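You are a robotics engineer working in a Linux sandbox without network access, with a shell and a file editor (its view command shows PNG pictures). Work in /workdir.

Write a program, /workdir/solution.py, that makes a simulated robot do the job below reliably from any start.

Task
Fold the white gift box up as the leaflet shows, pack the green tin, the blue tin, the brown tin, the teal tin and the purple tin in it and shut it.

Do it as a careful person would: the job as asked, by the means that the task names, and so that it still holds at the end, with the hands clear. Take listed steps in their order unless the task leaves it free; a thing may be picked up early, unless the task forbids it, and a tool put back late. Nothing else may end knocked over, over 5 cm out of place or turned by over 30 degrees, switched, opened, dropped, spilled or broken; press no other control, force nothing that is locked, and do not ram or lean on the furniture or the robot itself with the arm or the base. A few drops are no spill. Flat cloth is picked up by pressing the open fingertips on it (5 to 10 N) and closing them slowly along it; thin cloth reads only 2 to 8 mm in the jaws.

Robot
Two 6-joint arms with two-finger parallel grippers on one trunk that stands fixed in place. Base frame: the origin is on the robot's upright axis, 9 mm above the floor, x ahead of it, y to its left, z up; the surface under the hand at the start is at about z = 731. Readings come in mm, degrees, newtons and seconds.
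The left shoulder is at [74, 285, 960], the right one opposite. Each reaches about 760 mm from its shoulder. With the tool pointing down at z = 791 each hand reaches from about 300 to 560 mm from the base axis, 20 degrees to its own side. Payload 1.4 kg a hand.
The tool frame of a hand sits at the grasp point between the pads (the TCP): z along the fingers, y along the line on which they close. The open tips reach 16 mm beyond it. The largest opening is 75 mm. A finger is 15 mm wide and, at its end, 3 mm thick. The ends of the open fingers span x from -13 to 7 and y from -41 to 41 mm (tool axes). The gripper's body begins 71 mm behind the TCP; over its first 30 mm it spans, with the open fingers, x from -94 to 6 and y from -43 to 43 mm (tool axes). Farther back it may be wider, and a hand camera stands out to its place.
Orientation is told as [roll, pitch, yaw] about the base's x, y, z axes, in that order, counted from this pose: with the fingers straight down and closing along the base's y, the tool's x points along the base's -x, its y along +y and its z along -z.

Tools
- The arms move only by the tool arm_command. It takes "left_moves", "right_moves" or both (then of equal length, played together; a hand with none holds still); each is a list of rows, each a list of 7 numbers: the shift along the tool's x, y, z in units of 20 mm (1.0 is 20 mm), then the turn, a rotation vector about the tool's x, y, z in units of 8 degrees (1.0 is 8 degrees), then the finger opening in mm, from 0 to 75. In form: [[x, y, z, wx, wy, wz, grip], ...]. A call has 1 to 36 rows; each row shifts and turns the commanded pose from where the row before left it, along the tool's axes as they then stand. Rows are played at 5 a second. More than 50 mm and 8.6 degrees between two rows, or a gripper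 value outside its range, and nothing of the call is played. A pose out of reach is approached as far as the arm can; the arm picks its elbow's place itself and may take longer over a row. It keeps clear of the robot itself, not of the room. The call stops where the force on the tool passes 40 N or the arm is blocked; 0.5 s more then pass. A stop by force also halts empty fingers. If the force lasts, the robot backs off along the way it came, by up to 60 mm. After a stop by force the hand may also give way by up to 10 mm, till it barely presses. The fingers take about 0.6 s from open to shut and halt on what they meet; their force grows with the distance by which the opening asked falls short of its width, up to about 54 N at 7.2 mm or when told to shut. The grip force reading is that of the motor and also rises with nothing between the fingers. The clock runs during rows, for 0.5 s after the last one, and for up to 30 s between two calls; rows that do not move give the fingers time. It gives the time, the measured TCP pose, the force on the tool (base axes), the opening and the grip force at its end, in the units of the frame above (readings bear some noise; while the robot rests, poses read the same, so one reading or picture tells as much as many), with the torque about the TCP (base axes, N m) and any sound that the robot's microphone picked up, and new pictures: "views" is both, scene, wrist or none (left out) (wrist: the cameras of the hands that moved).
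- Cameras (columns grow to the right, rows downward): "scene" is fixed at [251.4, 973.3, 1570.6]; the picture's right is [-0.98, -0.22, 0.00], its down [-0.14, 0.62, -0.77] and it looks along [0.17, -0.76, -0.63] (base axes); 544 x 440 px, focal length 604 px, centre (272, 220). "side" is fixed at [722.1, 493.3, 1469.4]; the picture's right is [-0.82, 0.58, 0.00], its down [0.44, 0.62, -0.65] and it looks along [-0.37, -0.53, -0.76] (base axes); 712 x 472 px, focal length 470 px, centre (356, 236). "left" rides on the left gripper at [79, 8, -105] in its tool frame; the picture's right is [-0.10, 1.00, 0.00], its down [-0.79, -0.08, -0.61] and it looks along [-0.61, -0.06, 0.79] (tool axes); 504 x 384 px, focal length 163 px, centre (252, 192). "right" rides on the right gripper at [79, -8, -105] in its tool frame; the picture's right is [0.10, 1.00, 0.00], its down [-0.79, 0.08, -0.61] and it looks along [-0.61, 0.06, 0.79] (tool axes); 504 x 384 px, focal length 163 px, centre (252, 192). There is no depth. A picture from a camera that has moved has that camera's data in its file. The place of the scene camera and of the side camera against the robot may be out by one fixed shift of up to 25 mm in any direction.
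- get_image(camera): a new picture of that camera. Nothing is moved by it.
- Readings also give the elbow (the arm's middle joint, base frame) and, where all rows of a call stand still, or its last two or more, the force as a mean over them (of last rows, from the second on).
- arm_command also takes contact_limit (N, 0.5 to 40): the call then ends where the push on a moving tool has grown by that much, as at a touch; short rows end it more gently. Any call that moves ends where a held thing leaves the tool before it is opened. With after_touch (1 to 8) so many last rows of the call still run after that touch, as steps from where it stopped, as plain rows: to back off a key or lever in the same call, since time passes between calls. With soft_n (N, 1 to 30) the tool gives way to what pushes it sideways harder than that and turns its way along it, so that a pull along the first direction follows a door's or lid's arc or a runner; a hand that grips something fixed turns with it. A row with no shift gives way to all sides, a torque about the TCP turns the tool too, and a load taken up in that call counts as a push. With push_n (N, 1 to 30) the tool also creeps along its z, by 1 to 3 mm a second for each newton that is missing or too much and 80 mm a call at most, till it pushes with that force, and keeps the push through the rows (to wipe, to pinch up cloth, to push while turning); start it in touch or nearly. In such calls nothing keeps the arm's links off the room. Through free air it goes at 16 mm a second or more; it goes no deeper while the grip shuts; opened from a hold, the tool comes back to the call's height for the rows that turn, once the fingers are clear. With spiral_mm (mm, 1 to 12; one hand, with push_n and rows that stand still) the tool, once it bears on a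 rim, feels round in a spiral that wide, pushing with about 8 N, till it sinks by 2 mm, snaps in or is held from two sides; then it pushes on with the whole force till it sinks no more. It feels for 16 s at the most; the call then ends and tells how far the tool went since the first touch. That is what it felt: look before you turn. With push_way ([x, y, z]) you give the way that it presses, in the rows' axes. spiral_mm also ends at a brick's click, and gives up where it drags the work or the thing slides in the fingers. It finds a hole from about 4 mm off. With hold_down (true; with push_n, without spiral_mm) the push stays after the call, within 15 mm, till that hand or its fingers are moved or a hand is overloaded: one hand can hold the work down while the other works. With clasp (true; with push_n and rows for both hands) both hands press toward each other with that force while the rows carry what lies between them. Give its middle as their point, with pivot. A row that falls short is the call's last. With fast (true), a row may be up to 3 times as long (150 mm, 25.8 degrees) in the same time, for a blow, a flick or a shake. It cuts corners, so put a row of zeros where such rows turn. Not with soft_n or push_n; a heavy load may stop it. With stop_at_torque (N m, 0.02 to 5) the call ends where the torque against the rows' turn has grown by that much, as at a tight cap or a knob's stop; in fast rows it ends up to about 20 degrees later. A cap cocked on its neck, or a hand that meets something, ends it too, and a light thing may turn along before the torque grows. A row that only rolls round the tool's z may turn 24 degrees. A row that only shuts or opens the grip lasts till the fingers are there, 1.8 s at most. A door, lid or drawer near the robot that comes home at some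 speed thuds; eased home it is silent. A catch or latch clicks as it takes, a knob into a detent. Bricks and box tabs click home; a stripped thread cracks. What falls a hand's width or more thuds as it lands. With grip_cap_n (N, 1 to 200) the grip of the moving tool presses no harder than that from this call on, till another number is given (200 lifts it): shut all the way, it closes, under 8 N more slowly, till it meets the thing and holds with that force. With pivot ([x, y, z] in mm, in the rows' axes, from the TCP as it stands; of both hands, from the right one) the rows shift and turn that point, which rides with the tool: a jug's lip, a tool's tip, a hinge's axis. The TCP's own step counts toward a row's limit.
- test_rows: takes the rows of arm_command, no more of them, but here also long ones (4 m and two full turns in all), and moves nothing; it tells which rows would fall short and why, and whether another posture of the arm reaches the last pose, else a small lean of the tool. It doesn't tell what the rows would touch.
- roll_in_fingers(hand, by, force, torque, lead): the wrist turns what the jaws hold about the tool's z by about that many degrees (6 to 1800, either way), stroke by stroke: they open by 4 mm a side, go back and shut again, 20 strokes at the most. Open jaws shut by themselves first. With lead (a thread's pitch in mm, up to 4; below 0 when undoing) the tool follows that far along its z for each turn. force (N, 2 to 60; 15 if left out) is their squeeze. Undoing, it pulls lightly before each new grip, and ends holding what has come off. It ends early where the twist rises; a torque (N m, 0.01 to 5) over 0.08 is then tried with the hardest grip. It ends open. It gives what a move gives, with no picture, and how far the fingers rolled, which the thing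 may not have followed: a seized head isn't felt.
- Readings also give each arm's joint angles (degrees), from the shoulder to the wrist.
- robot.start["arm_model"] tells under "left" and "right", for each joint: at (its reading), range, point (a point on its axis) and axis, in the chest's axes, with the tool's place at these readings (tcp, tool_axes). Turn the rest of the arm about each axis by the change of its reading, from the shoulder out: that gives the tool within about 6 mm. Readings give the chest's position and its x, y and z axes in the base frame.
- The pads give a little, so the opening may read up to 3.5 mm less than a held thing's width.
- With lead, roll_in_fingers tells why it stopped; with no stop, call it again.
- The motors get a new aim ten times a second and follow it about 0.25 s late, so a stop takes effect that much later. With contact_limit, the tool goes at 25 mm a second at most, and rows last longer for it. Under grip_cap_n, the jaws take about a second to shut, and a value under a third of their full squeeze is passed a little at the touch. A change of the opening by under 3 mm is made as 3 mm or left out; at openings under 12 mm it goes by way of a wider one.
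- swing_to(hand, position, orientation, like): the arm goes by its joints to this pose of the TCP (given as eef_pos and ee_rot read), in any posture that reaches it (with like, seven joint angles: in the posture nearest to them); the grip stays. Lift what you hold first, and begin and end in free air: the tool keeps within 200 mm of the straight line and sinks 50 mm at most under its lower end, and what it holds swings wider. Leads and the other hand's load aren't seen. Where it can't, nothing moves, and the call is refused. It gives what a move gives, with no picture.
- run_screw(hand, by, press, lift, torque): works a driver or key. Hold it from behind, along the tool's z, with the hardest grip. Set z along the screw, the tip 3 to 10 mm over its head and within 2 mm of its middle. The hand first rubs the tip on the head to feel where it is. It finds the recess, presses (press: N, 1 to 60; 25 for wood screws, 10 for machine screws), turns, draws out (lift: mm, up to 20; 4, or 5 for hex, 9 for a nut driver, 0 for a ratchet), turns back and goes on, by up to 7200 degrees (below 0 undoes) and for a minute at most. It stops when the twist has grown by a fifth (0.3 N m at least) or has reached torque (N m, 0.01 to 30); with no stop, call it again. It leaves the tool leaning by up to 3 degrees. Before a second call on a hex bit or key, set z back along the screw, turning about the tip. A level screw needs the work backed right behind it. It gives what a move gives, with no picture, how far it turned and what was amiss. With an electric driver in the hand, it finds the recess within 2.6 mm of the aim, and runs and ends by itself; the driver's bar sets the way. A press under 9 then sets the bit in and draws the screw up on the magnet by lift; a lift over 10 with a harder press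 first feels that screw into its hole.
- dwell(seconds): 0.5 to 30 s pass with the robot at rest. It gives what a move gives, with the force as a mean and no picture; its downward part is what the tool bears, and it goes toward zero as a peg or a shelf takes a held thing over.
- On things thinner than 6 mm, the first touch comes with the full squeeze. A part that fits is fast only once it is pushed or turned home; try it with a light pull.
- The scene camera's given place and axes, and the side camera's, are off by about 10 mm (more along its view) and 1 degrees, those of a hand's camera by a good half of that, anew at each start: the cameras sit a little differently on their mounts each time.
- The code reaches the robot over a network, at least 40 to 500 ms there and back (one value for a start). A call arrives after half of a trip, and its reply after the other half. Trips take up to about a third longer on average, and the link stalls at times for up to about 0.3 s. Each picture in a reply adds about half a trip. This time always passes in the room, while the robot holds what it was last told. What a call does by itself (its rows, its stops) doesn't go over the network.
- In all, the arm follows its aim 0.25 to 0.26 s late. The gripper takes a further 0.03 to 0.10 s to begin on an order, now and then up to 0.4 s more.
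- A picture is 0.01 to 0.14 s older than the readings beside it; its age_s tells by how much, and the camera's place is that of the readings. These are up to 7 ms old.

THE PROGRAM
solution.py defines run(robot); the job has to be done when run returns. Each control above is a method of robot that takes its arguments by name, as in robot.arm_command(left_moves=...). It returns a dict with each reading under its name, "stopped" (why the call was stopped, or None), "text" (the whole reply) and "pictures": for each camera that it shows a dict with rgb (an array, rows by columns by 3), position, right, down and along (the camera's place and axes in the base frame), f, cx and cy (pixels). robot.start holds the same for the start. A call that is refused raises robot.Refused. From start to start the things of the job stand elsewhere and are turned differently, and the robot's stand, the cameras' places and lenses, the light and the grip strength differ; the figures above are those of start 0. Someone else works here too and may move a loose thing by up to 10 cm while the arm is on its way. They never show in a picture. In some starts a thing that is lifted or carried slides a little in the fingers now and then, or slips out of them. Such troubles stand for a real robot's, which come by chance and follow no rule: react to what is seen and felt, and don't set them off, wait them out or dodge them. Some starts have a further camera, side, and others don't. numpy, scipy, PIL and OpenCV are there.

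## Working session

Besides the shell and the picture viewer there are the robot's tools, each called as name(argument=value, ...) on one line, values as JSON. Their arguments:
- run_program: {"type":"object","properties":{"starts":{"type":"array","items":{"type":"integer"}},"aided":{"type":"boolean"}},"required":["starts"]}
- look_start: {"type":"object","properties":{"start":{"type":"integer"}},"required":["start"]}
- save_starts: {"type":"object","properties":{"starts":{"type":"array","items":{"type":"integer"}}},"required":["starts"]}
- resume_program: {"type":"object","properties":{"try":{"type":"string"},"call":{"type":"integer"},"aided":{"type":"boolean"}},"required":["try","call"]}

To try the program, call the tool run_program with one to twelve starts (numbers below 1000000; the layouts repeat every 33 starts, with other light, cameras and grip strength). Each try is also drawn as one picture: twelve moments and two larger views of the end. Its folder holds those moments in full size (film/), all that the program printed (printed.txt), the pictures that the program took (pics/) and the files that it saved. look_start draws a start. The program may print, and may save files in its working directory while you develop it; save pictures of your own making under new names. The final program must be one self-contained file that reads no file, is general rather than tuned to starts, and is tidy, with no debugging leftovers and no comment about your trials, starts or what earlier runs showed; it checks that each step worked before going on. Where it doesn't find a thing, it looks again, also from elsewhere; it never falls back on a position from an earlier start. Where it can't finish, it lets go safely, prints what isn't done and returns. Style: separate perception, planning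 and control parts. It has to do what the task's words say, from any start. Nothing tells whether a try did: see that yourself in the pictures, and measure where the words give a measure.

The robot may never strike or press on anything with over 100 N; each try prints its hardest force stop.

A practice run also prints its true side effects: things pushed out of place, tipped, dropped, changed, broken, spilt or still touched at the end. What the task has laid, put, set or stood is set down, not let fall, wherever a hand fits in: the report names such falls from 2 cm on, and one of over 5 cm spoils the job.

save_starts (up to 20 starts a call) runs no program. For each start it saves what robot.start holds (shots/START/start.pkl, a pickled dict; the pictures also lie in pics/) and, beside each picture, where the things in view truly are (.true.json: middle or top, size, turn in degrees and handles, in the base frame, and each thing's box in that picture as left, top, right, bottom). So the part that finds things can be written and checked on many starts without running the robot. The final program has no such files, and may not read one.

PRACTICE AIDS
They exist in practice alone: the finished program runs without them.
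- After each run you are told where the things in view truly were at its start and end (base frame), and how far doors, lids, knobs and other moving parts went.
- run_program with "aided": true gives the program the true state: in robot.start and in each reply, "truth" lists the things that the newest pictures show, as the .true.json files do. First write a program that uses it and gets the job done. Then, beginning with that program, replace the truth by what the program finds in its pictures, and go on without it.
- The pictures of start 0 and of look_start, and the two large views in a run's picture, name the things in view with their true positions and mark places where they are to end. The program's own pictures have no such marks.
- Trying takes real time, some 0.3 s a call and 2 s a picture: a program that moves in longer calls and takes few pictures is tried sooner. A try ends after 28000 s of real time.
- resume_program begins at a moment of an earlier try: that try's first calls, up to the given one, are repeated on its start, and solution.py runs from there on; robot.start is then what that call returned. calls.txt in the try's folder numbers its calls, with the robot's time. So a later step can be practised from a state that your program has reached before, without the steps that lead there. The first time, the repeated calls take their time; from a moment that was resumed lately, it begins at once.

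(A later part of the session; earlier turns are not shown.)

```bash
cd /workdir && cat src/a_geom.py src/b_arm.py src/c_box.py
```

```text
from types import SimpleNamespace

import cv2
import numpy as np
from scipy.spatial.transform import Rotation

HANDS = ("left", "right")
EX, EY, EZ = np.eye(3)


# ---------------------------------------------------------------------------
# Geometry
# ---------------------------------------------------------------------------

def vec(*values):
    return np.array(values, float)


def unit(v):
    v = np.asarray(v, float)
    return v / np.maximum(np.linalg.norm(v, axis=-1, keepdims=True), 1e-12)


def turn(axis, degrees):
    """Rotation matrix about an axis."""
    return Rotation.from_rotvec(unit(axis) * np.radians(degrees)).as_matrix()


def pose(rotation=None, position=(0, 0, 0)):
    result = np.eye(4)
    if rotation is not None:
        result[:3, :3] = rotation
    result[:3, 3] = position
    return result


def twist(values):
    """Pose from a shift (mm) and a rotation vector (degrees)."""
    return pose(Rotation.from_rotvec(np.radians(values[3:])).as_matrix(), values[:3])


def inverse(frame):
    return pose(frame[:3, :3].T, -frame[:3, :3].T @ frame[:3, 3])


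def apply(frame, points):
    return np.asarray(points, float) @ frame[:3, :3].T + frame[:3, 3]


def about(point, axis, degrees):
    """Rigid motion that turns about an axis through a point."""
    rotation = turn(axis, degrees)
    return pose(rotation, np.asarray(point, float) - rotation @ point)


def rotation_between(a, b):
    """Rotation vector (degrees, in a's axes) from pose a to pose b."""
    return np.degrees(Rotation.from_matrix(a[:3, :3].T @ b[:3, :3]).as_rotvec())


def blend(a, b, share):
    rotation = a[:3, :3] @ Rotation.from_rotvec(np.radians(rotation_between(a, b)) * share).as_matrix()
    return pose(rotation, a[:3, 3] + share * (b[:3, 3] - a[:3, 3]))


def heading(degrees):
    return vec(np.cos(np.radians(degrees)), np.sin(np.radians(degrees)), 0)


def azimuth(v):
    return float(np.degrees(np.arctan2(v[1], v[0])))


def wrap(degrees):
    return (degrees + 180) % 360 - 180


def attitude(facing, pitch=0.0, roll=0.0):
    """Tool axes: fingers down and camera looking toward `facing`, then the
    fingers swung forward by `pitch` and to the hand's left by `roll`."""
    return turn(EZ, facing) @ turn(EX, roll) @ turn(EY, -pitch) @ np.diag([-1.0, 1, -1])


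def tool_at(point, rotation, spot=(0, 0, 16)):
    """Tool pose that puts a spot of the hand (tool axes) on a point."""
    return pose(rotation, np.asarray(point, float) - rotation @ np.asarray(spot, float))


def steps_between(a, b, millimetres, degrees):
    """How many steps of at most that size lead from one pose to the other."""
    return int(max(1, np.ceil(np.linalg.norm(b[:3, 3] - a[:3, 3]) / millimetres),
                   np.ceil(np.linalg.norm(rotation_between(a, b)) / degrees)))


# ---------------------------------------------------------------------------
# Robot model
# ---------------------------------------------------------------------------

FINGER_END = 17.7
OPEN = 75.0


def finger_spot(side, gap, x=0.0, z=FINGER_END):
    """A point on the pad of the finger on the tool's +y (1) or -y (-1) side."""
    return vec(x, side * gap / 2, z)


class ArmModel:
    """Closed-form kinematics and a hull of spheres for one arm."""

    JOINTS = [0, 1, 3, 4, 5, 6]
    STIFFNESS = np.radians([80, 80, 80, 10, 10, 10])
    FLEX = vec(0.18, 0.035, 0.06, 0.35, 0.45, 0.4)
    FRICTION = vec(0.15, 0.36, 0.24, 0.22, 0.2, 0.16)
    FINGER_HULL = np.array([
        (1, 1, 10, 5), (0, 2, 1, 7), (-1, 3, -12, 8), (-15, 3, -12, 7), (-1, 6, -27, 9),
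        (-16, 6, -27, 9), (-30, 5, -27, 8), (-3, 9, -44, 12), (-24, 9, -44, 12), (-46, 8, -44, 11),
        (-4, 11, -60, 14), (-30, 11, -60, 14), (-55, 11, -58, 13), (-76, 10, -58, 18)], float)
    BODY_HULL = np.array(
        [(x, y, -76, 19) for x in (-12, -45, -78) for y in (-30, 0, 30)]
        + [(-44, 0, z, 32) for z in (-100, -125, -150, -175)] + [(-82, 0, -98, 18)], float)

    def __init__(self, name, start):
        model = start["arm_model"][name]
        at = np.array(model["at"])[self.JOINTS]
        points = np.array(model["point"])[self.JOINTS] + start["chest position"]
        axes = np.array(model["axis"])[self.JOINTS]
        tool = pose(Rotation.from_matrix(np.array(model["tool_axes"]).T).as_matrix(),
                    np.add(model["tcp"], start["chest position"]))
        self.limits = np.array(model["range"])[self.JOINTS]
        self.mirror = np.sign(axes[0, 2])
        self.base = vec(*points[0, :2], points[1, 2])
        out = heading(self.mirror * at[0])
        forearm = points[3] - points[2]
        wrist = points[5] + axes[5] * ((points[4] - points[5]) @ axes[5])
        self.shoulder = (points[1] - self.base) @ out
        self.upper = np.linalg.norm(points[2] - points[1])
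        self.fore = np.linalg.norm(forearm)
        self.crank = at[1] + at[2] - np.degrees(np.arctan2(forearm @ out, forearm[2]))
        self.link = np.linalg.norm(wrist - points[3])
        self.wrist = apply(inverse(tool), wrist)
        self.camera = inverse(tool_reading(start, name)) @ camera_pose(start["pictures"][name])

    @staticmethod
    def _pitched(out, degrees):
        a = np.radians(degrees)[..., None]
        return np.sin(a) * out + np.cos(a) * EZ

    def _plane(self, q1):
        a = np.radians(self.mirror * q1)
        return (np.stack([np.cos(a), np.sin(a), 0 * a], -1), np.stack([-np.sin(a), np.cos(a), 0 * a], -1))

    def chain(self, q):
        """Tool pose, and a point on and the direction of each joint's axis."""
        q = np.asarray(q, float)
        out, across = self._plane(q[..., 0])
        pitch = q[..., 1:4].sum(-1)
        shoulder = self.base + self.shoulder * out
        elbow = shoulder + self.upper * self._pitched(out, q[..., 1])
        knuckle = elbow + self.fore * self._pitched(out, q[..., 1] + q[..., 2] - self.crank)
        along, back = self._pitched(out, pitch), self._pitched(out, pitch + 90)
        wrist = knuckle + self.link * along
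        swing = np.radians(self.mirror * (q[..., 4] - 90))[..., None]
        spin = np.radians(self.mirror * q[..., 5])[..., None]
        z = np.cos(swing) * along - np.sin(swing) * across
        x = np.cos(spin) * back + np.sin(spin) * np.cross(z, back)
        tool = np.zeros(q.shape[:-1] + (4, 4))
        tool[..., :3, :3] = np.stack([x, np.cross(z, x), z], -1)
        tool[..., :3, 3] = wrist - tool[..., :3, :3] @ self.wrist
        tool[..., 3, 3] = 1
        points = np.stack([self.base + 0 * out, shoulder, elbow, knuckle, wrist, wrist], -2)
        axes = np.stack([self.mirror * EZ + 0 * out, across, across, across, self.mirror * back, self.mirror * z], -2)
        return tool, points, axes

    def solve(self, tool):
        """Joint angles for tool poses, and how far (mm or degrees) they stay within reach."""
        wrist = tool[..., :3, 3] + tool[..., :3, :3] @ self.wrist - self.base
        q1 = self.mirror * np.degrees(np.arctan2(wrist[..., 1], wrist[..., 0]))
        out, across = self._plane(q1)
        x, z = tool[..., :3, 0], tool[..., :3, 2]
        q5 = 90 - self.mirror * np.degrees(np.arcsin(np.clip((z * across).sum(-1), -1, 1)))
        pitch = np.degrees(np.arctan2((z * out).sum(-1), z[..., 2])) % 360
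        back = self._pitched(out, pitch + 90)
        q6 = self.mirror * np.degrees(np.arctan2((x * np.cross(z, back)).sum(-1), (x * back).sum(-1)))
        knuckle = wrist - self.link * self._pitched(out, pitch) - self.shoulder * out
        span = np.linalg.norm(knuckle, axis=-1)
        bend = np.arccos(np.clip((span ** 2 - self.upper ** 2 - self.fore ** 2) / (2 * self.upper * self.fore), -1, 1))
        q2 = np.degrees(np.arctan2((knuckle * out).sum(-1), knuckle[..., 2])
                        - np.arctan2(self.fore * np.sin(bend), self.upper + self.fore * np.cos(bend)))
        q3 = np.degrees(bend) + self.crank
        q = np.stack([q1, q2, q3, pitch - q2 - q3, q5, q6], -1)
        margin = np.minimum(q - self.limits[:, 0], self.limits[:, 1] - q).min(-1)
        return q, np.minimum(margin, self.upper + self.fore - span)

    def levers(self, q):
        """Joint torques (N m) for each newton and each N m that the fingertips exert."""
        tool, points, axes = self.chain(q)
        tips = tool[..., None, :3, 3] + FINGER_END * tool[..., None, :3, 2]
        return np.cross(axes, tips - points) / 1000, axes

    def give(self, q, force, torque):
        """How far (degrees) the joints give way when the fingertips exert a force and a torque."""
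        per_force, per_torque = self.levers(q)
        return (per_force @ force + per_torque @ torque) * (1 / self.STIFFNESS + self.FLEX)

    def weight_torques(self, q):
        tool, points, axes = self.chain(q)
        _, shoulder, elbow, knuckle, wrist, _ = np.moveaxis(points, -2, 0)
        masses = [(2, 1.4, (shoulder + elbow) / 2), (3, 1.0, (elbow + knuckle) / 2),
                  (4, 0.5, wrist - 45 * axes[..., 4, :]), (5, 1.0, tool[..., :3, :] @ (-42, 0, -115, 1))]
        return sum(np.cross(centre[..., None, :] - points, axes)[..., 2] * mass * 0.00981 * (np.arange(6) < joints)
                   for joints, mass, centre in masses)

    def hand_hull(self, gap):
        """Spheres (x, y, z, radius) in tool axes: fingers, body and camera."""
        finger = self.FINGER_HULL + (0, gap / 2, 0, 0)
        lens = self.camera[:3, 3] - 12 * self.camera[:3, 2]
        rod = [(x, lens[1] / 2, lens[2], 9) for x in np.arange(-5, lens[0] - 15, 17)]
        return np.vstack([finger, finger * (1, -1, 1, 1), self.BODY_HULL, rod, [(*lens, 19)]])

    def hull(self, tool, gap):
        """Centres and radii of spheres around the hand (first) and the arm."""
        hand = self.hand_hull(gap)
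        _, points, axes = self.chain(self.solve(tool)[0])
        shoulder, elbow, knuckle, wrist = (points[..., i, :] for i in (1, 2, 3, 4))
        ahead = unit(knuckle - elbow)
        lift = np.cross(ahead, axes[..., 1, :])
        motor = -self.mirror * axes[..., 4, :]
        arm = [(wrist + 66 * motor, 41), ((wrist + knuckle) / 2 + 25 * motor, 38),
               (knuckle, 54), (elbow, 55), (elbow + 40 * lift + 31 * ahead, 82)]
        arm += [(knuckle + t * (elbow + 58 * lift - knuckle), max(34, 19 + 45 * t)) for t in np.arange(1, 6) / 6]
        arm += [(shoulder + t * (elbow - shoulder), 44) for t in (0.2, 0.4, 0.6, 0.8)]
        centres = np.einsum("...ij,kj->...ki", tool[..., :3, :3], hand[:, :3]) + tool[..., None, :3, 3]
        return (np.concatenate([centres, np.stack([c for c, _ in arm], -2)], -2),
                np.r_[hand[:, 3], [r for _, r in arm]])


def tool_reading(reply, name):
    rotation = Rotation.from_euler("xyz", reply[name + "_ee_rot"], degrees=True).as_matrix()
    return pose(rotation @ np.diag([-1.0, 1, -1]), reply[name + "_eef_pos"])


def camera_pose(picture):
    axes = np.column_stack([picture["right"], picture["down"], picture["along"]])
    return pose(Rotation.from_matrix(axes).as_matrix(), picture["position"])


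# ---------------------------------------------------------------------------
# Box model.  Box axes: origin on the bench under the middle of the floor,
# y from the front wall toward the lid, z up.
# ---------------------------------------------------------------------------

CARD = 3.0
HALF_WIDTH, HALF_DEPTH, WALL = 91.5, 96.5, 43.0
EAR_HINGE, LID_HINGE, FLAP_HINGE, WING_HINGE = 93.3, 139.5, 322.7, 87.7


class Panel:
    """A stiff piece of the blank. Its outline runs anticlockwise as it lies flat;
    the last edge (last corner to first) is the crease that joins it to its parent."""

    def __init__(self, parent, outline, free_edges):
        self.parent = parent
        self.outline = np.array([(x, y, CARD / 2) for x, y in outline])
        self.free_edges = free_edges
        self.hinge = (self.outline[0] + self.outline[-1]) / 2
        self.axis = unit(self.outline[0] - self.outline[-1])

    def mirrored(self, parent):
        last = len(self.outline) - 2
        return Panel(parent, [(-x, y) for x, y, _ in self.outline[::-1]], [last - i for i in self.free_edges])


def both_halves(half):
    return half + [(-x, y) for x, y in half[::-1]]


def cut_blank():
    side = Panel("floor", [(91.5, -93.3), (135, -93.3), (135, 93.3), (91.5, 93.3)], [1])
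    front_ear = Panel("side+", [(95.2, -93.3), (95.2, -149.3), (123, -149.3), (133.4, -129.5), (133.4, -93.3)], [0, 1, 2, 3])
    back_ear = Panel("side+", [(133.4, 93.3), (133.4, 124), (123.3, 144), (95.2, 144), (95.2, 93.3)], [0, 1, 2, 3])
    wing = Panel("lid", [(87.7, 145), (102, 152.5), (113, 165), (123.3, 184), (123.3, 304), (87.7, 319)], [0, 1, 2, 3, 4])
    return {
        "floor": Panel(None, both_halves([(91.5, -96.5), (91.5, 96.5)]), []),
        "side+": side, "side-": side.mirrored("floor"),
        "front ear+": front_ear, "front ear-": front_ear.mirrored("side-"),
        "back ear+": back_ear, "back ear-": back_ear.mirrored("side-"),
        "front": Panel("floor", both_halves([(-93.3, -96.5), (-93.3, -139.5)]), [0, 2]),
        "rim": Panel("front", both_halves([(-89.5, -139.5), (-89.5, -146.3)]), [0, 2]),
        "inner": Panel("rim", both_halves([(-89.5, -146.3), (-87.3, -187), (-68, -187), (-66, -190.3), (-35, -190.3),
                                           (-33, -187)]), [0, 1, 3, 5, 7, 9, 10]),
        "back": Panel("floor", both_halves([(91.5, 96.5), (91.5, 139.5)]), [0, 2]),
        "lid": Panel("back", both_halves([(87.7, 139.5), (87.7, 322.7)]), []),
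        "wing+": wing, "wing-": wing.mirrored("lid"),
        "flap": Panel("lid", both_halves([(83, 322.7), (71, 358)]), [0, 1, 2]),
    }


PANELS = cut_blank()
CREASES = [name for name in PANELS if name != "floor"]
SLOTS = [(-69, -32, -92.2, -87.8), (32, 69, -92.2, -87.8)]


def panel_frames(angles):
    """Where each panel of the flat blank has gone, given the crease angles."""
    frames = {"floor": np.eye(4)}
    for name in CREASES:
        panel = PANELS[name]
        frames[name] = frames[panel.parent] @ about(panel.hinge, panel.axis, angles.get(name, 0.0))
    return frames
```

```bash
cd /workdir && cat src/d_see.py
```

```text
# ---------------------------------------------------------------------------
# Perception
# ---------------------------------------------------------------------------

class View:
    """One picture with its lens and the arm readings that go with it."""

    def __init__(self, name, picture, joints, gaps):
        self.name, self.joints, self.gaps = name, joints, gaps
        self.rgb = np.asarray(picture["rgb"], np.uint8)
        self.stated = camera_pose(picture)
        self.focal = picture["f"]
        self.centre = vec(picture["cx"], picture["cy"]) - 0.5
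        self.grey = cv2.GaussianBlur(self.rgb.astype(np.float32) @ np.float32([0.55, 0.4, 0.05]), (0, 0), 0.7)

    def project(self, points):
        return self.centre + self.focal * points[..., :2] / np.maximum(points[..., 2:], 1.0)

    def rays(self, pixels):
        flat = (np.asarray(pixels, float) - self.centre) / self.focal
        return np.concatenate([flat, np.ones_like(flat[..., :1])], -1)

    def shows(self, points, border=3):
        pixels = self.project(points)
        size = self.grey.shape[::-1]
        return (points[..., 2] > 15) & ((pixels > border) & (pixels < np.subtract(size, border + 1))).all(-1)

    def normal_rates(self, points, normals):
        """Pixels moved along each picture normal per mm that a point moves (camera axes)."""
        depth = points[:, 2:]
        return self.focal / depth * np.c_[normals, -(normals * points[:, :2] / depth).sum(1)]


def sample(image, pixels, how=cv2.INTER_LINEAR):
    pixels = np.clip(pixels, -1e4, 1e4).astype(np.float32)
    flat = pixels.reshape(len(pixels), -1, 2)
    values = cv2.remap(image, flat[..., 0], flat[..., 1], how, borderMode=cv2.BORDER_REPLICATE)
    return values.reshape(pixels.shape[:-1] + image.shape[2:])


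def nearest_steps(grey, pixels, normals, spread, either_way):
    """Offset along each normal of the likeliest step from bright to dark, and its contrast."""
    reach = int(min(30, np.ceil(2.5 * spread.max()))) + 2
    offsets = np.arange(-reach - 2, reach + 3)
    along = np.c_[-normals[:, 1], normals[:, 0]][:, None]
    line = pixels[:, None] + offsets[:, None] * normals[:, None]
    profile = sum(sample(grey, line + shift * along) for shift in (-1.5, 0, 1.5)) / 3
    drop = profile[:, :-2] - profile[:, 2:]
    drop = np.where(either_way[:, None], np.abs(drop), drop)
    before, here, after = drop[:, :-2], drop[:, 1:-1], drop[:, 2:]
    contrast = np.maximum(here, 0) / (np.maximum(profile[:, :-4], profile[:, 4:]) + 15)
    merit = np.sqrt(np.minimum(contrast, 0.3)) * np.exp(-0.5 * (offsets[2:-2] / (1.5 * spread[:, None] + 1)) ** 2)
    rows, best = np.arange(len(pixels)), np.argmax(merit * (here >= before) * (here >= after), 1)
    a, b, c = before[rows, best], here[rows, best], after[rows, best]
    return offsets[best + 2] + np.clip(0.5 * (a - c) / (a - 2 * b + c - 1e-6), -1, 1), contrast[rows, best]


def robust_step(rates, misses, weights, tolerance, prior_information, current):
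    """One Gauss-Newton step that lets outliers fade; gives the step and the information."""
    step = np.zeros(len(current))
    for widen in (2.0, 1.4, 1.0, 1.0):
        fade = 1 / (1 + ((misses - rates @ step) / (widen * tolerance)) ** 2) ** 2
        weighted = rates.T * (weights * fade)
        information = weighted @ rates + prior_information
        step = np.linalg.solve(information, weighted @ misses - prior_information @ current)
    return step, information


class BoxEdges:
    """Points along the cut edges and creases of the blank, and which of them a camera sees."""

    SPACING, GRID, CORNER = 5.0, 2.0, vec(-140, -195)

    def __init__(self):
        self.names = list(PANELS)
        rows = []
        for index, panel in enumerate(PANELS.values()):
            for edge in panel.free_edges:
                rows += self._along(panel.outline[edge], panel.outline[edge + 1], index, False)
            if panel.parent:
                rows += self._along(panel.outline[-1], panel.outline[0], index, True)
        for x0, x1, y0, y1 in SLOTS:
            rows += self._along(vec(x1 - 2, y0, CARD / 2), vec(x0 + 2, y0, CARD / 2), 0, False)
            rows += self._along(vec(x0 + 2, y1, CARD / 2), vec(x1 - 2, y1, CARD / 2), 0, False)
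        self.points, self.outward, self.panel, self.crease = (np.array(column) for column in zip(*rows))
        self.parent = np.array([self.names.index(p.parent or "floor") for p in PANELS.values()])
        self.carries = np.eye(len(self.names), dtype=bool)
        for index in range(1, len(self.names)):
            self.carries[index] |= self.carries[self.parent[index]]
        self.labels = np.full((int(560 * self.GRID), int(280 * self.GRID)), 255, np.uint8)
        for index, panel in enumerate(PANELS.values()):
            cv2.fillPoly(self.labels, [self._cells(panel.outline)], index)
        for x0, x1, y0, y1 in SLOTS:
            cv2.fillPoly(self.labels, [self._cells(np.array([(x0, y0), (x1, y0), (x1, y1), (x0, y1)]))], 255)

    def _along(self, a, b, index, crease):
        count = max(1, round(np.linalg.norm(b - a) / self.SPACING))
        return [(a + (k + 0.5) / count * (b - a), np.cross(unit(b - a), EZ), index, crease) for k in range(count)]

    def _cells(self, points):
        cells = np.round((points[..., :2] - self.CORNER) * self.GRID)
        return np.clip(cells, 0, np.subtract(self.labels.shape[::-1], 1)).astype(np.int32)

    def hits(self, frames, eye, points):
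        """For each panel and ray from the eye through a point: how far behind the point they meet."""
        rays = unit(points - eye)
        origins = np.einsum("pji,pj->pi", frames[:, :3, :3], eye - frames[:, :3, 3])
        local = rays @ frames[:, :3, :3]
        depth = (CARD / 2 - origins[:, 2:]) / np.where(np.abs(local[..., 2]) < 1e-6, 1e-6, local[..., 2])
        cells = self._cells(origins[:, None] + depth[..., None] * local)
        met = (self.labels[cells[..., 1], cells[..., 0]] == np.arange(len(frames))[:, None]) & (depth > 0)
        return np.where(met, depth - np.linalg.norm(points - eye, axis=1), np.inf)

    def visible(self, frames, eye, chosen=slice(None)):
        """Index, place and outward direction of the points in sight; the card's half thickness
        as a vector where its cut face shows; and whether more card lies behind them."""
        index = np.arange(len(self.points))[chosen]
        panel, crease = self.panel[index], self.crease[index]
        own, parent = frames[panel], frames[self.parent[panel]]
        points = np.einsum("nij,nj->ni", own[:, :3, :3], self.points[index]) + own[:, :3, 3]
        outward = np.einsum("nij,nj->ni", own[:, :3, :3], self.outward[index])
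        face, parent_face = own[:, :3, 2], parent[:, :3, 2]
        to_eye = unit(eye - points)
        facing, parent_facing = (face * to_eye).sum(1), (parent_face * to_eye).sum(1)
        aside = unit(np.cross(np.cross(face, outward), to_eye))
        aside *= np.sign((aside * outward).sum(1))[:, None]
        cut_shows = ((outward * to_eye).sum(1) > 0) & ~crease
        ridge = crease & (facing * parent_facing < 0)
        near = np.sign(facing)[:, None] * face * CARD / 2
        bend = (face * parent_face).sum(1)
        corner = (near + np.sign(parent_facing)[:, None] * parent_face * CARD / 2) / np.maximum(1 + bend, 0.7)[:, None]
        points = points + np.where(ridge[:, None], aside * CARD * 0.43,
                                   np.where(crease[:, None], corner, near * ~cut_shows[:, None]))
        depth = self.hits(frames, eye, points + aside * np.where(cut_shows, 2.5, 1.2)[:, None])
        columns = np.arange(len(index))
        depth[panel, columns] = np.inf
        depth[self.parent[panel[crease]], columns[crease]] = np.inf
        depth = depth.min(0)
        keep = (depth > np.where(crease, -1, 4)) & ~(crease & (bend > 0.9))
        on_card = np.isfinite(depth) | (crease & ~ridge)
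        return index[keep], points[keep], aside[keep], (near * cut_shows[:, None])[keep], on_card[keep]


class Estimator:
    """A Kalman filter over the box's place and creases and the errors of the arms and cameras,
    fed by the edges of the box in the pictures."""

    PLAY = vec(0.2, 0.15, 0.25, 0.6, 0.5, 0.4)
    ROCK = vec(0.3, 0.15, 0.15)
    FINGER_OUTLINE = np.array([(7.1, 23.4, -57), (7, 21.6, -49.2), (6.6, 6.4, -12), (6.3, 1.8, 14.6),
                               (6.3, 0, 14.6), (-7.6, 0, 14.6), (-17.6, 0, 4), (-39.4, 0, -30)])

    def __init__(self, arms):
        self.arms, self.edges = arms, BoxEdges()
        self.blocks, means, spreads = {}, [], []
        parts = [("place", np.zeros(4), np.ones(4)), ("rock", np.zeros(3), self.ROCK),
                 ("angles", np.zeros(len(CREASES)), np.full(len(CREASES), 0.05))]
        for name in HANDS:
            parts += [((name, "offset"), np.zeros(6), vec(1.3, 0.8, 0.9, 2.3, 2.3, 1.5)),
                      ((name, "sag"), vec(0, 0.03, 0.15, 0.3, 0.3, 0), vec(0.01, 0.06, 0.15, 0.3, 0.4, 0.01)),
                      ((name, "play"), np.zeros(6), self.PLAY),
                      ((name, "slack"), np.zeros(3), np.full(3, 2.0)),
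                      ((name, "mount"), np.zeros(6), vec(3, 3, 6, 0.45, 0.45, 0.45))]
        parts += [((name, "mount"), np.zeros(6), vec(13, 13, 18, 0.8, 0.8, 0.8)) for name in ("scene", "side")]
        for key, mean, spread in parts:
            self.blocks[key] = np.arange(len(means), len(means) + len(mean))
            means += list(mean)
            spreads += list(spread)
        self.state, self.covariance = np.array(means), np.diag(np.square(spreads))
        self.clutter = np.zeros((0, 4))

    def part(self, key, state=None):
        return (self.state if state is None else state)[self.blocks[key]]

    def reset(self, indices, values, spreads):
        self.covariance[indices, :] = self.covariance[:, indices] = 0
        self.covariance[indices, indices] = np.square(spreads)
        self.state[indices] = values

    def box(self, state=None):
        """The box's axes as it lies flat on the bench."""
        x, y, z, yaw = self.part("place", state)
        return pose(turn(EZ, yaw), (x, y, z))

    def angles(self):
        return dict(zip(CREASES, self.part("angles")))

    def angle_spread(self, name):
        index = self.blocks["angles"][CREASES.index(name)]
        return np.sqrt(self.covariance[index, index])

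    def expect_angle(self, name, degrees, spread):
        self.reset(self.blocks["angles"][CREASES.index(name)], degrees, spread)

    def expect_shift(self, millimetres, degrees, box=None):
        indices = self.blocks["place"][[0, 1, 3]]
        self.covariance[indices, indices] += np.square([millimetres, millimetres, degrees])
        if box is not None:
            self.state[indices] = box[0, 3], box[1, 3], azimuth(box[:3, 0])

    def arm_moved(self, name, joint_travel):
        indices = self.blocks[name, "play"]
        kept = 0.9 * np.exp(-joint_travel / 40)
        self.state[indices] *= kept
        self.covariance[indices, :] *= kept
        self.covariance[:, indices] *= kept
        self.covariance[indices, indices] += (1 - kept ** 2) * self.PLAY ** 2

    def joint_error(self, name, joints, state=None):
        return (self.part((name, "offset"), state) + self.part((name, "play"), state)
                + self.part((name, "sag"), state) * self.arms[name].weight_torques(joints))

    def tool(self, name, joints, state=None):
        """Where a tool truly is at these joint readings."""
        tool = self.arms[name].chain(joints + self.joint_error(name, joints, state))[0]
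        return tool @ pose(None, self.part((name, "slack"), state))

    def readings_for(self, name, tool):
        """The joint readings at which a tool truly stands at this pose."""
        joints = self.arms[name].solve(tool @ pose(None, -self.part((name, "slack"))))[0]
        return joints - self.joint_error(name, joints)

    def mount(self, name, state=None):
        return self.arms[name].camera @ twist(self.part((name, "mount"), state))

    def camera(self, view, state=None):
        if view.name in HANDS:
            return self.tool(view.name, view.joints[view.name], state) @ self.mount(view.name, state)
        return view.stated @ twist(self.part((view.name, "mount"), state))

    def _camera_in_box(self, view, state=None):
        return inverse(self.box(state) @ twist(np.r_[0, 0, self.part("rock", state), 0])) @ self.camera(view, state)

    def hidden(self, view):
        """Mask of the pixels that the robot or a tin covers."""
        mask = np.zeros(view.grey.shape, np.uint8)
        to_camera = inverse(self.camera(view))
        spheres = [self.clutter]
        for name in HANDS:
            if name == view.name:
                mask |= self._own_hand(view)
            else:
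                centres, radii = self.arms[name].hull(self.tool(name, view.joints[name]), view.gaps[name])
                spheres.append(np.c_[centres, radii + 5])
        spheres = np.vstack(spheres)
        centres = apply(to_camera, spheres[:, :3])
        rows, columns = mask.shape
        rays = unit(view.rays(np.stack(np.meshgrid(np.arange(2, columns, 4), np.arange(2, rows, 4)), -1)))
        grazing = np.sqrt(np.maximum((centres ** 2).sum(1) - spheres[:, 3] ** 2, 1))
        covered = (rays @ centres.T > grazing).any(-1).astype(np.uint8)
        return mask | cv2.resize(covered, (columns, rows), interpolation=cv2.INTER_NEAREST)

    def _own_hand(self, view):
        mask = np.zeros(view.grey.shape, np.uint8)
        opening = (0, view.gaps[view.name] / 2, 0)
        tip = np.array([(7, 0, 16), (-8, 0, 16), (7, 2, 16), (7, 7, -12), (7, 0, -12), (-30, 0, -12)]) + opening
        root = np.array([(7, 7, -12), (-30, 0, -12), (7, 23, -49), (7, 25, -62), (7, 0, -62),
                         (-85, 0, -52), (-85, 24, -66)]) + opening
        body = np.array([(x, y, z) for x in (7, -94) for y in (-45, 45) for z in (-58, -85)]
                        + [(-15, y, -150) for y in (-30, 30)])
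        for piece in (tip, root, tip * (1, -1, 1), root * (1, -1, 1), body):
            pixels = view.project(apply(inverse(self.mount(view.name)), piece))
            cv2.fillConvexPoly(mask, cv2.convexHull(pixels.astype(np.int32)), 1)
        return cv2.dilate(mask, np.ones((9, 9), np.uint8))

    def see_fingers(self, view):
        """Find how a hand's camera sits on its mount from the outline of its fingers."""
        points, along = [], []
        for edge, count in enumerate((5, 12, 12, 2, 0, 6, 8)):
            a, b = self.FINGER_OUTLINE[edge:edge + 2] + (0, view.gaps[view.name] / 2, 0)
            points += [a + (k + 0.5) / count * (b - a) for k in range(count)]
            along += [unit(b - a)] * count
        points = np.vstack([points, np.multiply(points, (1, -1, 1))])
        along = np.vstack([along, np.multiply(along, (-1, 1, -1))])
        indices = self.blocks[view.name, "mount"]
        prior = self.covariance[np.ix_(indices, indices)] + np.diag(np.square([0.2, 0.2, 0.4, 0.03, 0.03, 0.1]))
        change = np.zeros(6)
        for spread in (6, 4, 3, 2, 1.2, 0.8, 0.6):
            to_camera = inverse(self.mount(view.name) @ twist(change))
            local = apply(to_camera, points)
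            pixels = view.project(local)
            normals = unit(view.project(apply(to_camera, points + 0.1 * along)) - pixels)[:, ::-1] * (1, -1)
            misses, contrast = nearest_steps(view.grey, pixels, normals, np.full(len(pixels), spread),
                                             np.zeros(len(pixels), bool))
            rate = view.normal_rates(local, normals)
            step, information = robust_step(-np.c_[rate, np.radians(np.cross(local, rate))], misses,
                                            (contrast > 0.08) / spread ** 2, spread, np.linalg.inv(prior), change)
            change += step
        quality = np.mean((np.abs(misses) < 1) & (contrast > 0.08))
        if quality > 0.6:
            self._absorb(np.eye(len(self.state))[indices], prior, change, information)
        return quality

    def _absorb(self, rates, prior, change, information):
        gain = self.covariance @ rates.T @ np.linalg.inv(prior)
        self.state += gain @ change
        self.covariance -= gain @ (prior - np.linalg.inv(information)) @ gain.T
        self.covariance = (self.covariance + self.covariance.T) / 2

    def _view_rates(self, view, camera):
        """How the camera's pose against the box, and the creases, follow from the state."""
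        rates = np.zeros((6 + len(CREASES), len(self.state)))
        rates[6:, self.blocks["angles"]] = np.eye(len(CREASES))
        for key, indices in self.blocks.items():
            if key in ("place", "rock") or key[0] == view.name:
                for index in indices:
                    state = self.state.copy()
                    state[index] += 0.01
                    moved = self._camera_in_box(view, state)
                    rates[:6, index] = np.r_[apply(inverse(camera), moved[:3, 3]), rotation_between(camera, moved)] / 0.01
        return rates

    def _outline(self, view, hidden, camera, angles, chosen=slice(None)):
        """The box's edge points in a picture, as the model has them."""
        frames = np.array(list(panel_frames(dict(zip(CREASES, angles))).values()))
        index, points, aside, thickness, on_card = self.edges.visible(frames, camera[:3, 3], chosen)
        to_camera = inverse(camera)
        keep = view.shows(apply(to_camera, points))
        cells = np.round(view.project(apply(to_camera, points[keep]))).astype(int)
        keep[keep] = hidden[cells[:, 1], cells[:, 0]] == 0
        local = apply(to_camera, points[keep])
        normals = unit((aside[keep] @ camera[:3, :3])[:, :2])
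        rate = view.normal_rates(local, normals)
        return SimpleNamespace(frames=frames, panel=self.edges.panel[index[keep]], points=points[keep], local=local,
                               pixels=view.project(local), normals=normals, rate=rate, on_card=on_card[keep],
                               crease=self.edges.crease[index[keep]],
                               band=np.abs((rate * (thickness[keep] @ camera[:3, :3])).sum(1)))

    def _outline_rates(self, outline, camera):
        columns = [-outline.rate, -np.radians(np.cross(outline.local, outline.rate))]
        rate = outline.rate @ camera[:3, :3].T
        for index, name in enumerate(CREASES, 1):
            frame, panel = outline.frames[index], PANELS[name]
            motion = np.cross(frame[:3, :3] @ panel.axis, outline.points - apply(frame, panel.hinge))
            columns.append(np.radians((motion * rate).sum(1)) * self.edges.carries[outline.panel, index])
        return np.column_stack(columns)

    def see_box(self, view):
        """Fit the box to a picture and take the result in; gives the share of edges that fit."""
        hidden, start = self.hidden(view), self._camera_in_box(view)
        rates = self._view_rates(view, start)
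        noise = np.r_[0.4, 0.4, 0.6, 0.1, 0.1, 0.1, np.minimum(1.0, [self.angle_spread(n) for n in CREASES])]
        prior = rates @ self.covariance @ rates.T + np.diag(noise ** 2)
        change = np.zeros(len(prior))
        for narrowing in (1.0, 0.7, 0.45, 0.28, 0.15, 0.07, 0.03, 0.0):
            camera = start @ twist(change[:6])
            outline = self._outline(view, hidden, camera, self.part("angles") + change[6:])
            if len(outline.pixels) < 25:
                return 0.0
            slopes = self._outline_rates(outline, camera)
            spread = np.minimum(narrowing * np.sqrt(((slopes @ prior) * slopes).sum(1)), 14) + 0.6 + 0.4 * outline.band
            misses, contrast = nearest_steps(view.grey, outline.pixels, outline.normals, spread, outline.on_card)
            misses -= 0.6 * np.clip(misses, -outline.band, outline.band)
            trust = np.clip(contrast / np.where(outline.on_card, 0.06, 0.12) - 0.3, 0, 1) / (1 + outline.on_card)
            step, information = robust_step(slopes, misses, 0.5 * trust / spread ** 2, spread,
                                            np.linalg.inv(prior), change)
            change += step
        fits = (np.abs(misses) < 1.2 + 0.4 * outline.band) & (trust > 0.1)
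        quality = np.average(fits, weights=np.where(outline.on_card, 0.2, 1))
        self.last = (view, hidden, outline, fits)  # DEV
        if quality > 0.45:
            self._absorb(rates, prior, change, information)
        return quality
```

```bash
cd /workdir && cat src/e_plan.py src/f_ctl.py
```

```text
# ---------------------------------------------------------------------------
# Planning
# ---------------------------------------------------------------------------

class Trouble(Exception):
    """A step can't be carried out."""


class Aim:
    """Where a tool truly is to be, its opening, and the force (N) and torque (N m) that its fingertips exert."""

    def __init__(self, tool, gap, force=(0, 0, 0), torque=(0, 0, 0), shut=False):
        self.tool, self.gap, self.force, self.torque, self.shut = tool, gap, vec(*force), vec(*torque), shut

    def toward(self, other, share):
        return Aim(blend(self.tool, other.tool, share), self.gap + share * (other.gap - self.gap),
                   self.force + share * (other.force - self.force), self.torque + share * (other.torque - self.torque),
                   other.shut)

    def placed(self, frame):
        return Aim(frame @ self.tool, self.gap, frame[:3, :3] @ self.force, frame[:3, :3] @ self.torque, self.shut)


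class Mark:
    """One moment of a stroke, in box axes: a spot of the hand lies on a point, the hand is swung
    from the attitude that the planner picks for the stroke, and some creases have new angles."""

    SHUT_TIPS = np.array([(x, side * y, z) for side in (1, -1)
                          for x, y, z in ((5.7, 2, FINGER_END), (-8, 2, FINGER_END), (6.5, 4.5, 0), (-20, 4.5, 0))])

    def __init__(self, point, spot, gap, force=(0, 0, 0), swing=None, angles=None, torque=(0, 0, 0), shut=False,
                 against=None):
        self.point, self.spot, self.gap, self.force, self.torque = vec(*point), vec(*spot), gap, force, torque
        self.swing = np.eye(3) if swing is None else swing
        self.angles, self.shut, self.against = angles or {}, shut, against

    def tools(self, attitudes):
        tools = np.zeros(attitudes.shape[:-2] + (4, 4))
        tools[..., :3, :3] = self.swing @ attitudes
        tools[..., :3, 3] = self.point - tools[..., :3, :3] @ self.spot
        tools[..., 3, 3] = 1
        if self.against is not None:
            bulge = (self.against @ tools[..., :3, :3] @ (self.SHUT_TIPS - self.spot).T).max(-1)
            tools[..., :3, 3] -= bulge[..., None] * self.against
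        return tools

    def aim(self, attitude):
        return Aim(self.tools(attitude), self.gap, self.force, self.torque, self.shut)


class Option:
    """One way to make a stroke: its marks, the attitudes to choose from (with what each costs),
    and the panels that the fingers may come close to."""

    def __init__(self, hand, marks, attitudes, touching, cost=0.0, **details):
        self.hand, self.marks, self.touching, self.details = hand, marks, touching, details
        self.attitudes, self.costs = attitudes[0], attitudes[1] + cost


def attitudes(facings, pitches, rolls, cost=lambda facing, pitch, roll: 0.0):
    grid = [(facing, pitch, roll) for facing in facings for pitch in pitches for roll in rolls]
    turns = Rotation.from_euler("ZXY", [(facing, roll, -pitch) for facing, pitch, roll in grid], degrees=True)
    return turns.as_matrix() @ np.diag([-1.0, 1, -1]), np.array([cost(*angles) for angles in grid])


def block_distance(points, low, high):
    return np.linalg.norm(np.maximum(0, np.maximum(low - points, points - high)), axis=-1)


def sphere_gaps(centres, radii, others):
    """Least gap between each set of spheres and the other spheres (x, y, z, radius)."""
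    if not len(others):
        return np.full(centres.shape[:-2], 1e3)
    squares = (centres ** 2).sum(-1)[..., None] - 2 * centres @ others[:, :3].T + (others[:, :3] ** 2).sum(1)
    return (np.sqrt(np.maximum(squares, 0)) - radii[:, None] - others[:, 3]).min((-1, -2))


class Planner:
    """Picks hand attitudes and ways that stay in reach and clear of the robot, the room and the box."""

    TRUNK = [(vec(-160, -450, 800), vec(160, 450, 850)), (vec(-80, -25, 0), vec(-15, 25, 1500)),
             (vec(10, 250, 850), vec(110, 350, 1000)), (vec(10, -350, 850), vec(110, -250, 1000))]
    ARMS_APART = 12
    TRAVEL_ROOM = {"reach": 0, "box": 26, "bench": 26, "trunk": 6, "things": 22, "screen": 16, "other arm": 10}

    def __init__(self, estimator, clutter, screen):
        self.estimator, self.clutter, self.screen = estimator, clutter, screen
        self.arms, self.box, self.angles = estimator.arms, estimator.box(), estimator.angles()

    def commands(self, hand, tools, mark=None):
        """The poses that have to be commanded, which are what the robot checks against itself."""
        arm, joints = self.arms[hand], self.estimator.readings_for(hand, tools)
        if mark:
            joints = joints + arm.give(joints, self.box[:3, :3] @ mark.force, self.box[:3, :3] @ mark.torque)
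        return arm.chain(joints)[0]

    def spheres(self, hand, commands, tools):
        """The room that an arm takes up, where it is commanded to be and where it is."""
        (commanded, actual), radii = self.arms[hand].hull(np.array([commands, tools]), OPEN)
        centres = np.concatenate([commanded, actual], -2)
        return np.concatenate([centres, np.r_[radii, radii - 8][:, None] + 0 * centres[..., :1]], -1)

    def clearances(self, hand, tools, gap, mark=None, touching=(), others=()):
        """How far (mm) tool poses stay from each kind of hindrance."""
        arm, commands = self.arms[hand], self.commands(hand, tools, mark)
        centres, radii = arm.hull(tools, gap)
        depth = arm.hand_hull(gap)[:, 2]
        count, bulky = len(depth), depth < (-35 if touching else 50)
        frames, to_box = panel_frames({**self.angles, **(mark.angles if mark else {})}), np.full(len(tools), 1e3)
        for name, panel in PANELS.items():
            local = apply(inverse(self.box @ frames[name]), centres)
            gaps = block_distance(local, panel.outline.min(0), panel.outline.max(0)) - np.minimum(radii, 42) - CARD / 2
            if name in touching:
                gaps[:, np.flatnonzero(~bulky)] = 1e3
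            to_box = np.minimum(to_box, gaps.min(1))
        checked = arm.hull(commands, OPEN)[0]
        own = np.linalg.norm(checked[:, :count, None] - checked[:, None, -4:], axis=-1) - radii[:count, None] - radii[-4:]
        trunk = [(block_distance(checked, *block) - radii)[:, :count + 3].min(1) for block in self.TRUNK]
        return {"reach": arm.solve(np.array([tools, commands]))[1].min(0) - 2, "box": to_box,
                "bench": (centres[..., 2] - radii)[:, np.flatnonzero(bulky)].min(1) - self.box[2, 3] - 2,
                "trunk": np.min(trunk + [own.min((1, 2))], 0) - 12,
                "things": sphere_gaps(centres[:, :count], radii[:count], self.clutter) - 2,
                "screen": (self.screen(centres) - np.minimum(radii, 42)).min(1) - 5,
                "other arm": sphere_gaps(checked, radii, others) - self.ARMS_APART}

    @staticmethod
    def strain(clearances):
        """A cost that grows as clearances shrink, and steeply where they are used up."""
        scales = {"reach": 6, "box": 4, "bench": 4, "trunk": 10, "things": 6, "screen": 10, "other arm": 14}
        return sum(np.exp(-np.maximum(gap, 0) / scales[kind]) + np.maximum(-gap, 0) for kind, gap in clearances.items())

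    def rank(self, options, others=None, keep=40):
        """The best choices of option and attitude, cheapest first."""
        choices = []
        for option in options:
            hand, costs = option.hand, option.costs.astype(float)
            tools = np.array([self.box @ mark.tools(option.attitudes) for mark in option.marks])
            alive = np.flatnonzero(self.arms[hand].solve(tools)[1].min(0) > 2)
            least = {}
            for mark, at_mark in zip(option.marks, tools):
                if len(alive):
                    here = self.clearances(hand, at_mark[alive], mark.gap, mark, option.touching,
                                           (others or {}).get(hand, ()))
                    fair = np.min(list(here.values()), 0) > -6
                    least = {kind: np.minimum(gap, least.get(kind, gap))[fair] for kind, gap in here.items()}
                    alive = alive[fair]
            if len(alive):
                total = costs[alive] + self.strain(least)
                choices += [SimpleNamespace(hand=hand, attitude=option.attitudes[alive[k]], cost=total[k],
                                            marks=option.marks, tools=tools[:, alive[k]],
                                            least={kind: gap[k] for kind, gap in least.items()}, **option.details)
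                            for k in np.argsort(total)[:keep]]
        return sorted(choices, key=lambda choice: choice.cost)

    def best(self, options, others=None):
        choices = self.rank(options, others, keep=1)
        if not choices:
            raise Trouble("no hand can get there")
        return choices[0]

    def best_pair(self, options, helpers, mismatch=lambda choice, helper: 0.0):
        """The cheapest pair of a stroke and a helping pose of the other hand that keep clear of each other."""
        choices, helping, best = self.rank(options, keep=6), self.rank(helpers), (np.inf, None, None)
        for hand, other in (HANDS, HANDS[::-1]):
            mates = [helper for helper in helping if helper.hand == other][:400]
            if not mates:
                continue
            tools = np.array([mate.tools[-1] for mate in mates])
            hulls = self.spheres(other, self.commands(other, tools, mates[0].marks[-1]), tools)
            for choice in [choice for choice in choices if choice.hand == hand][:40]:
                total = choice.cost + np.array([mate.cost + mismatch(choice, mate) for mate in mates])
                alive, gaps = np.arange(len(mates)), np.full(len(mates), 1e3)
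                for tool, mark in zip(choice.tools[::-1], choice.marks[::-1]):
                    alive = alive[(total + self.strain({"other arm": gaps}))[alive] < best[0] - 0.03]
                    spheres = np.column_stack(self.arms[hand].hull(self.commands(hand, tool, mark), OPEN))
                    gaps[alive] = np.minimum(gaps[alive], sphere_gaps(hulls[alive, :, :3], hulls[0, :, 3], spheres)
                                             - self.ARMS_APART)
                total += self.strain({"other arm": gaps})
                if len(alive) and total[alive].min() < best[0]:
                    index = alive[total[alive].argmin()]
                    choice.least["other arm"], choice.total = gaps[index], total[index]  # DEV
                    best = (total[index], choice, mates[index])
        if best[0] > 14:
            raise Trouble("the two hands can't get there together")
        return best[1:]

    def way(self, hand, start, goal, gap, others):
        """Tool poses along a clear way between two poses, straight in joint space between a few corners."""
        arm, random = self.arms[hand], np.random.default_rng(0)
        first, last = arm.solve(start)[0], arm.solve(goal)[0]

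        def rate(corners):
            corners = [first, *corners, last]
            joints = np.vstack([np.linspace(a, b, int(np.abs((b - a) * (1, 1, 1, 0.6, 0.5, 0.3)).max() / 1.5) + 2)[1:]
                                for a, b in zip(corners, corners[1:])])
            tools = arm.chain(joints)[0]
            gone = np.cumsum(np.linalg.norm(np.diff(np.vstack([first, joints]), axis=0), axis=1))
            share = np.minimum(1, np.minimum(gone, gone[-1] - gone) / 14)
            gaps = self.clearances(hand, tools, gap, others=others)
            nearer_end = (gone > gone[-1] / 2).astype(int)
            short = sum(np.maximum(0, room - (1 - share) * np.maximum(0, room + 2 - ends[kind][nearer_end]) - gaps[kind])
                        for kind, room in self.TRAVEL_ROOM.items())
            return short.max() + 0.1 * short.mean() + gone[-1] / 60, short.max(), corners[1:-1], tools

        def raised(tool, height):
            return np.clip(arm.solve(pose(None, (0, 0, height)) @ tool)[0], *inside)

        ends = self.clearances(hand, np.array([start, goal]), gap, others=others)
        inside = arm.limits[:, 0] + 6, arm.limits[:, 1] - 6
        best = rate([])
        if best[1] > 1:
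            top = max(start[2, 3], goal[2, 3])
            best = min([best] + [rate([raised(start, level - start[2, 3]), raised(goal, level - goal[2, 3])])
                                 for level in top + vec(0, 30, 70, 130)], key=lambda rated: rated[0])
        for attempt in range(400):
            if best[1] < 2 + attempt / 50:
                return best[3]
            corners = best[2] or [first + (last - first) * share for share in (0.3, 0.7)]
            size = random.choice([3, 8, 20]) * vec(1, 1, 1, 1.3, 1.3, 2)
            shared = random.normal(size=6) * size
            best = min(best, rate([np.clip(corner + shared * random.integers(2) + 0.5 * random.normal(size=6) * size,
                                           *inside) for corner in corners]), key=lambda rated: rated[0])
        raise Trouble(f"the {hand} hand has no clear way")

# ---------------------------------------------------------------------------
# Control
# ---------------------------------------------------------------------------

class Rig:
    """Turns aims into rows, making up for the arms' errors, friction and softness."""

    def __init__(self, robot):
        self.robot, self.reply = robot, robot.start
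        self.arms = {name: ArmModel(name, robot.start) for name in HANDS}
        self.estimator = Estimator(self.arms)
        self.commanded = {name: tool_reading(self.reply, name) for name in HANDS}
        self.lag = {name: np.zeros(6) for name in HANDS}
        self.trim = {name: np.zeros(6) for name in HANDS}
        self.aim = {name: Aim(self.tool(name), self.gap(name)) for name in HANDS}
        self.wanted = {name: self.joints(name) for name in HANDS}

    def load(self, name):
        """Torques (N m) that bear on the joints, from how far they trail their commands."""
        read, commanded = self.arms[name].solve(np.array([tool_reading(self.reply, name), self.commanded[name]]))[0]
        return ArmModel.STIFFNESS * (read - commanded)

    def joints(self, name):
        return self.arms[name].solve(tool_reading(self.reply, name))[0] + ArmModel.FLEX * self.load(name)

    def tool(self, name):
        return self.estimator.tool(name, self.joints(name))

    def gap(self, name):
        return self.reply[name + "_finger_gap"]

    def force(self, name):
        """The force on the fingertips that best explains the load on the joints."""
        arm, weights = self.arms[name], 1 / (ArmModel.FRICTION * ArmModel.STIFFNESS)
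        rates = arm.levers(self.joints(name))[0]
        return np.linalg.lstsq(rates * weights[:, None], self.load(name) * weights, rcond=None)[0]

    def view(self, camera):
        pictures = self.reply.get("pictures") or {}
        if camera not in pictures:
            pictures = self.robot.get_image(camera=camera)["pictures"]
        return View(camera, pictures[camera], {name: self.joints(name) for name in HANDS},
                    {name: self.gap(name) for name in HANDS})

    def _command_for(self, name, aim):
        arm, joints = self.arms[name], self.estimator.readings_for(name, aim.tool)
        travel = joints - self.wanted[name]
        self.wanted[name] = joints
        self.lag[name] = np.clip(self.lag[name] + travel / 0.3, -1, 1)
        self.trim[name] *= np.exp(-np.abs(travel).max() / 10)
        return arm.chain(joints + arm.FRICTION * self.lag[name] + self.trim[name]
                         + arm.give(joints, aim.force, aim.torque))[0]

    def _rows(self, aims):
        """Rows for each hand that lead to its next aim."""
        goals = {name: self._command_for(name, aim) for name, aim in aims.items()}
        count = max(steps_between(self.commanded[name], goal, 48, 8.4) for name, goal in goals.items())
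        rows = [{} for _ in range(count)]
        for name, goal in goals.items():
            first = self.commanded[name]
            for k, row in enumerate(rows, 1):
                here, there = self.commanded[name], blend(first, goal, k / count)
                row[name] = [*(apply(inverse(here), there[:3, 3]) / 20).tolist(),
                             *(rotation_between(here, there) / 8).tolist(), 
                             0.0 if aims[name].shut else float(np.clip(aims[name].gap, 0, OPEN))]
                self.commanded[name] = there
        return rows

    def play(self, paths, stride=30.0, sweep=7.5, **options):
        """Lead each hand through its aims, at most `stride` mm and `sweep` degrees a row."""
        rows = []
        for leg in range(max(map(len, paths.values()))):
            ends = {name: path[min(leg, len(path) - 1)] for name, path in paths.items()}
            count = max(max(steps_between(self.aim[name].tool, end.tool, stride, sweep),
                            int(np.ceil(abs(end.gap - self.aim[name].gap) / max(stride, 4)))) for name, end in ends.items())
            for k in range(1, count + 1):
                rows += self._rows({name: self.aim[name].toward(end, k / count) for name, end in ends.items()})
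            self.aim.update(ends)
        for first in range(0, len(rows), 36):
            before = {name: self.joints(name) for name in paths}
            self.reply = self.robot.arm_command(
                **{name + "_moves": [row[name] for row in rows[first:first + 36]] for name in paths}, **options)
            for name in paths:
                self.estimator.arm_moved(name, np.abs(self.joints(name) - before[name]).max())
            if self.reply["stopped"] or "out of reach" in self.reply["text"]:
                for name in paths:
                    self.commanded[name] = tool_reading(self.reply, name)
                    self.aim[name] = Aim(self.tool(name), self.aim[name].gap)
                raise Trouble(self.reply["stopped"] or "a pose was out of reach")

    def miss(self, name):
        return apply(self.aim[name].tool, (0, 0, FINGER_END)) - apply(self.tool(name), (0, 0, FINGER_END))

    def settle(self, name, tolerance=1.5, tries=3):
        """Take out what friction has left between a free hand and its aim."""
        for _ in range(tries):
            if np.linalg.norm(self.miss(name)) < tolerance:
                return
            self.trim[name] += 0.7 * np.clip(self.wanted[name] - self.joints(name), -2, 2)
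            self.play({name: [self.aim[name]]})
```

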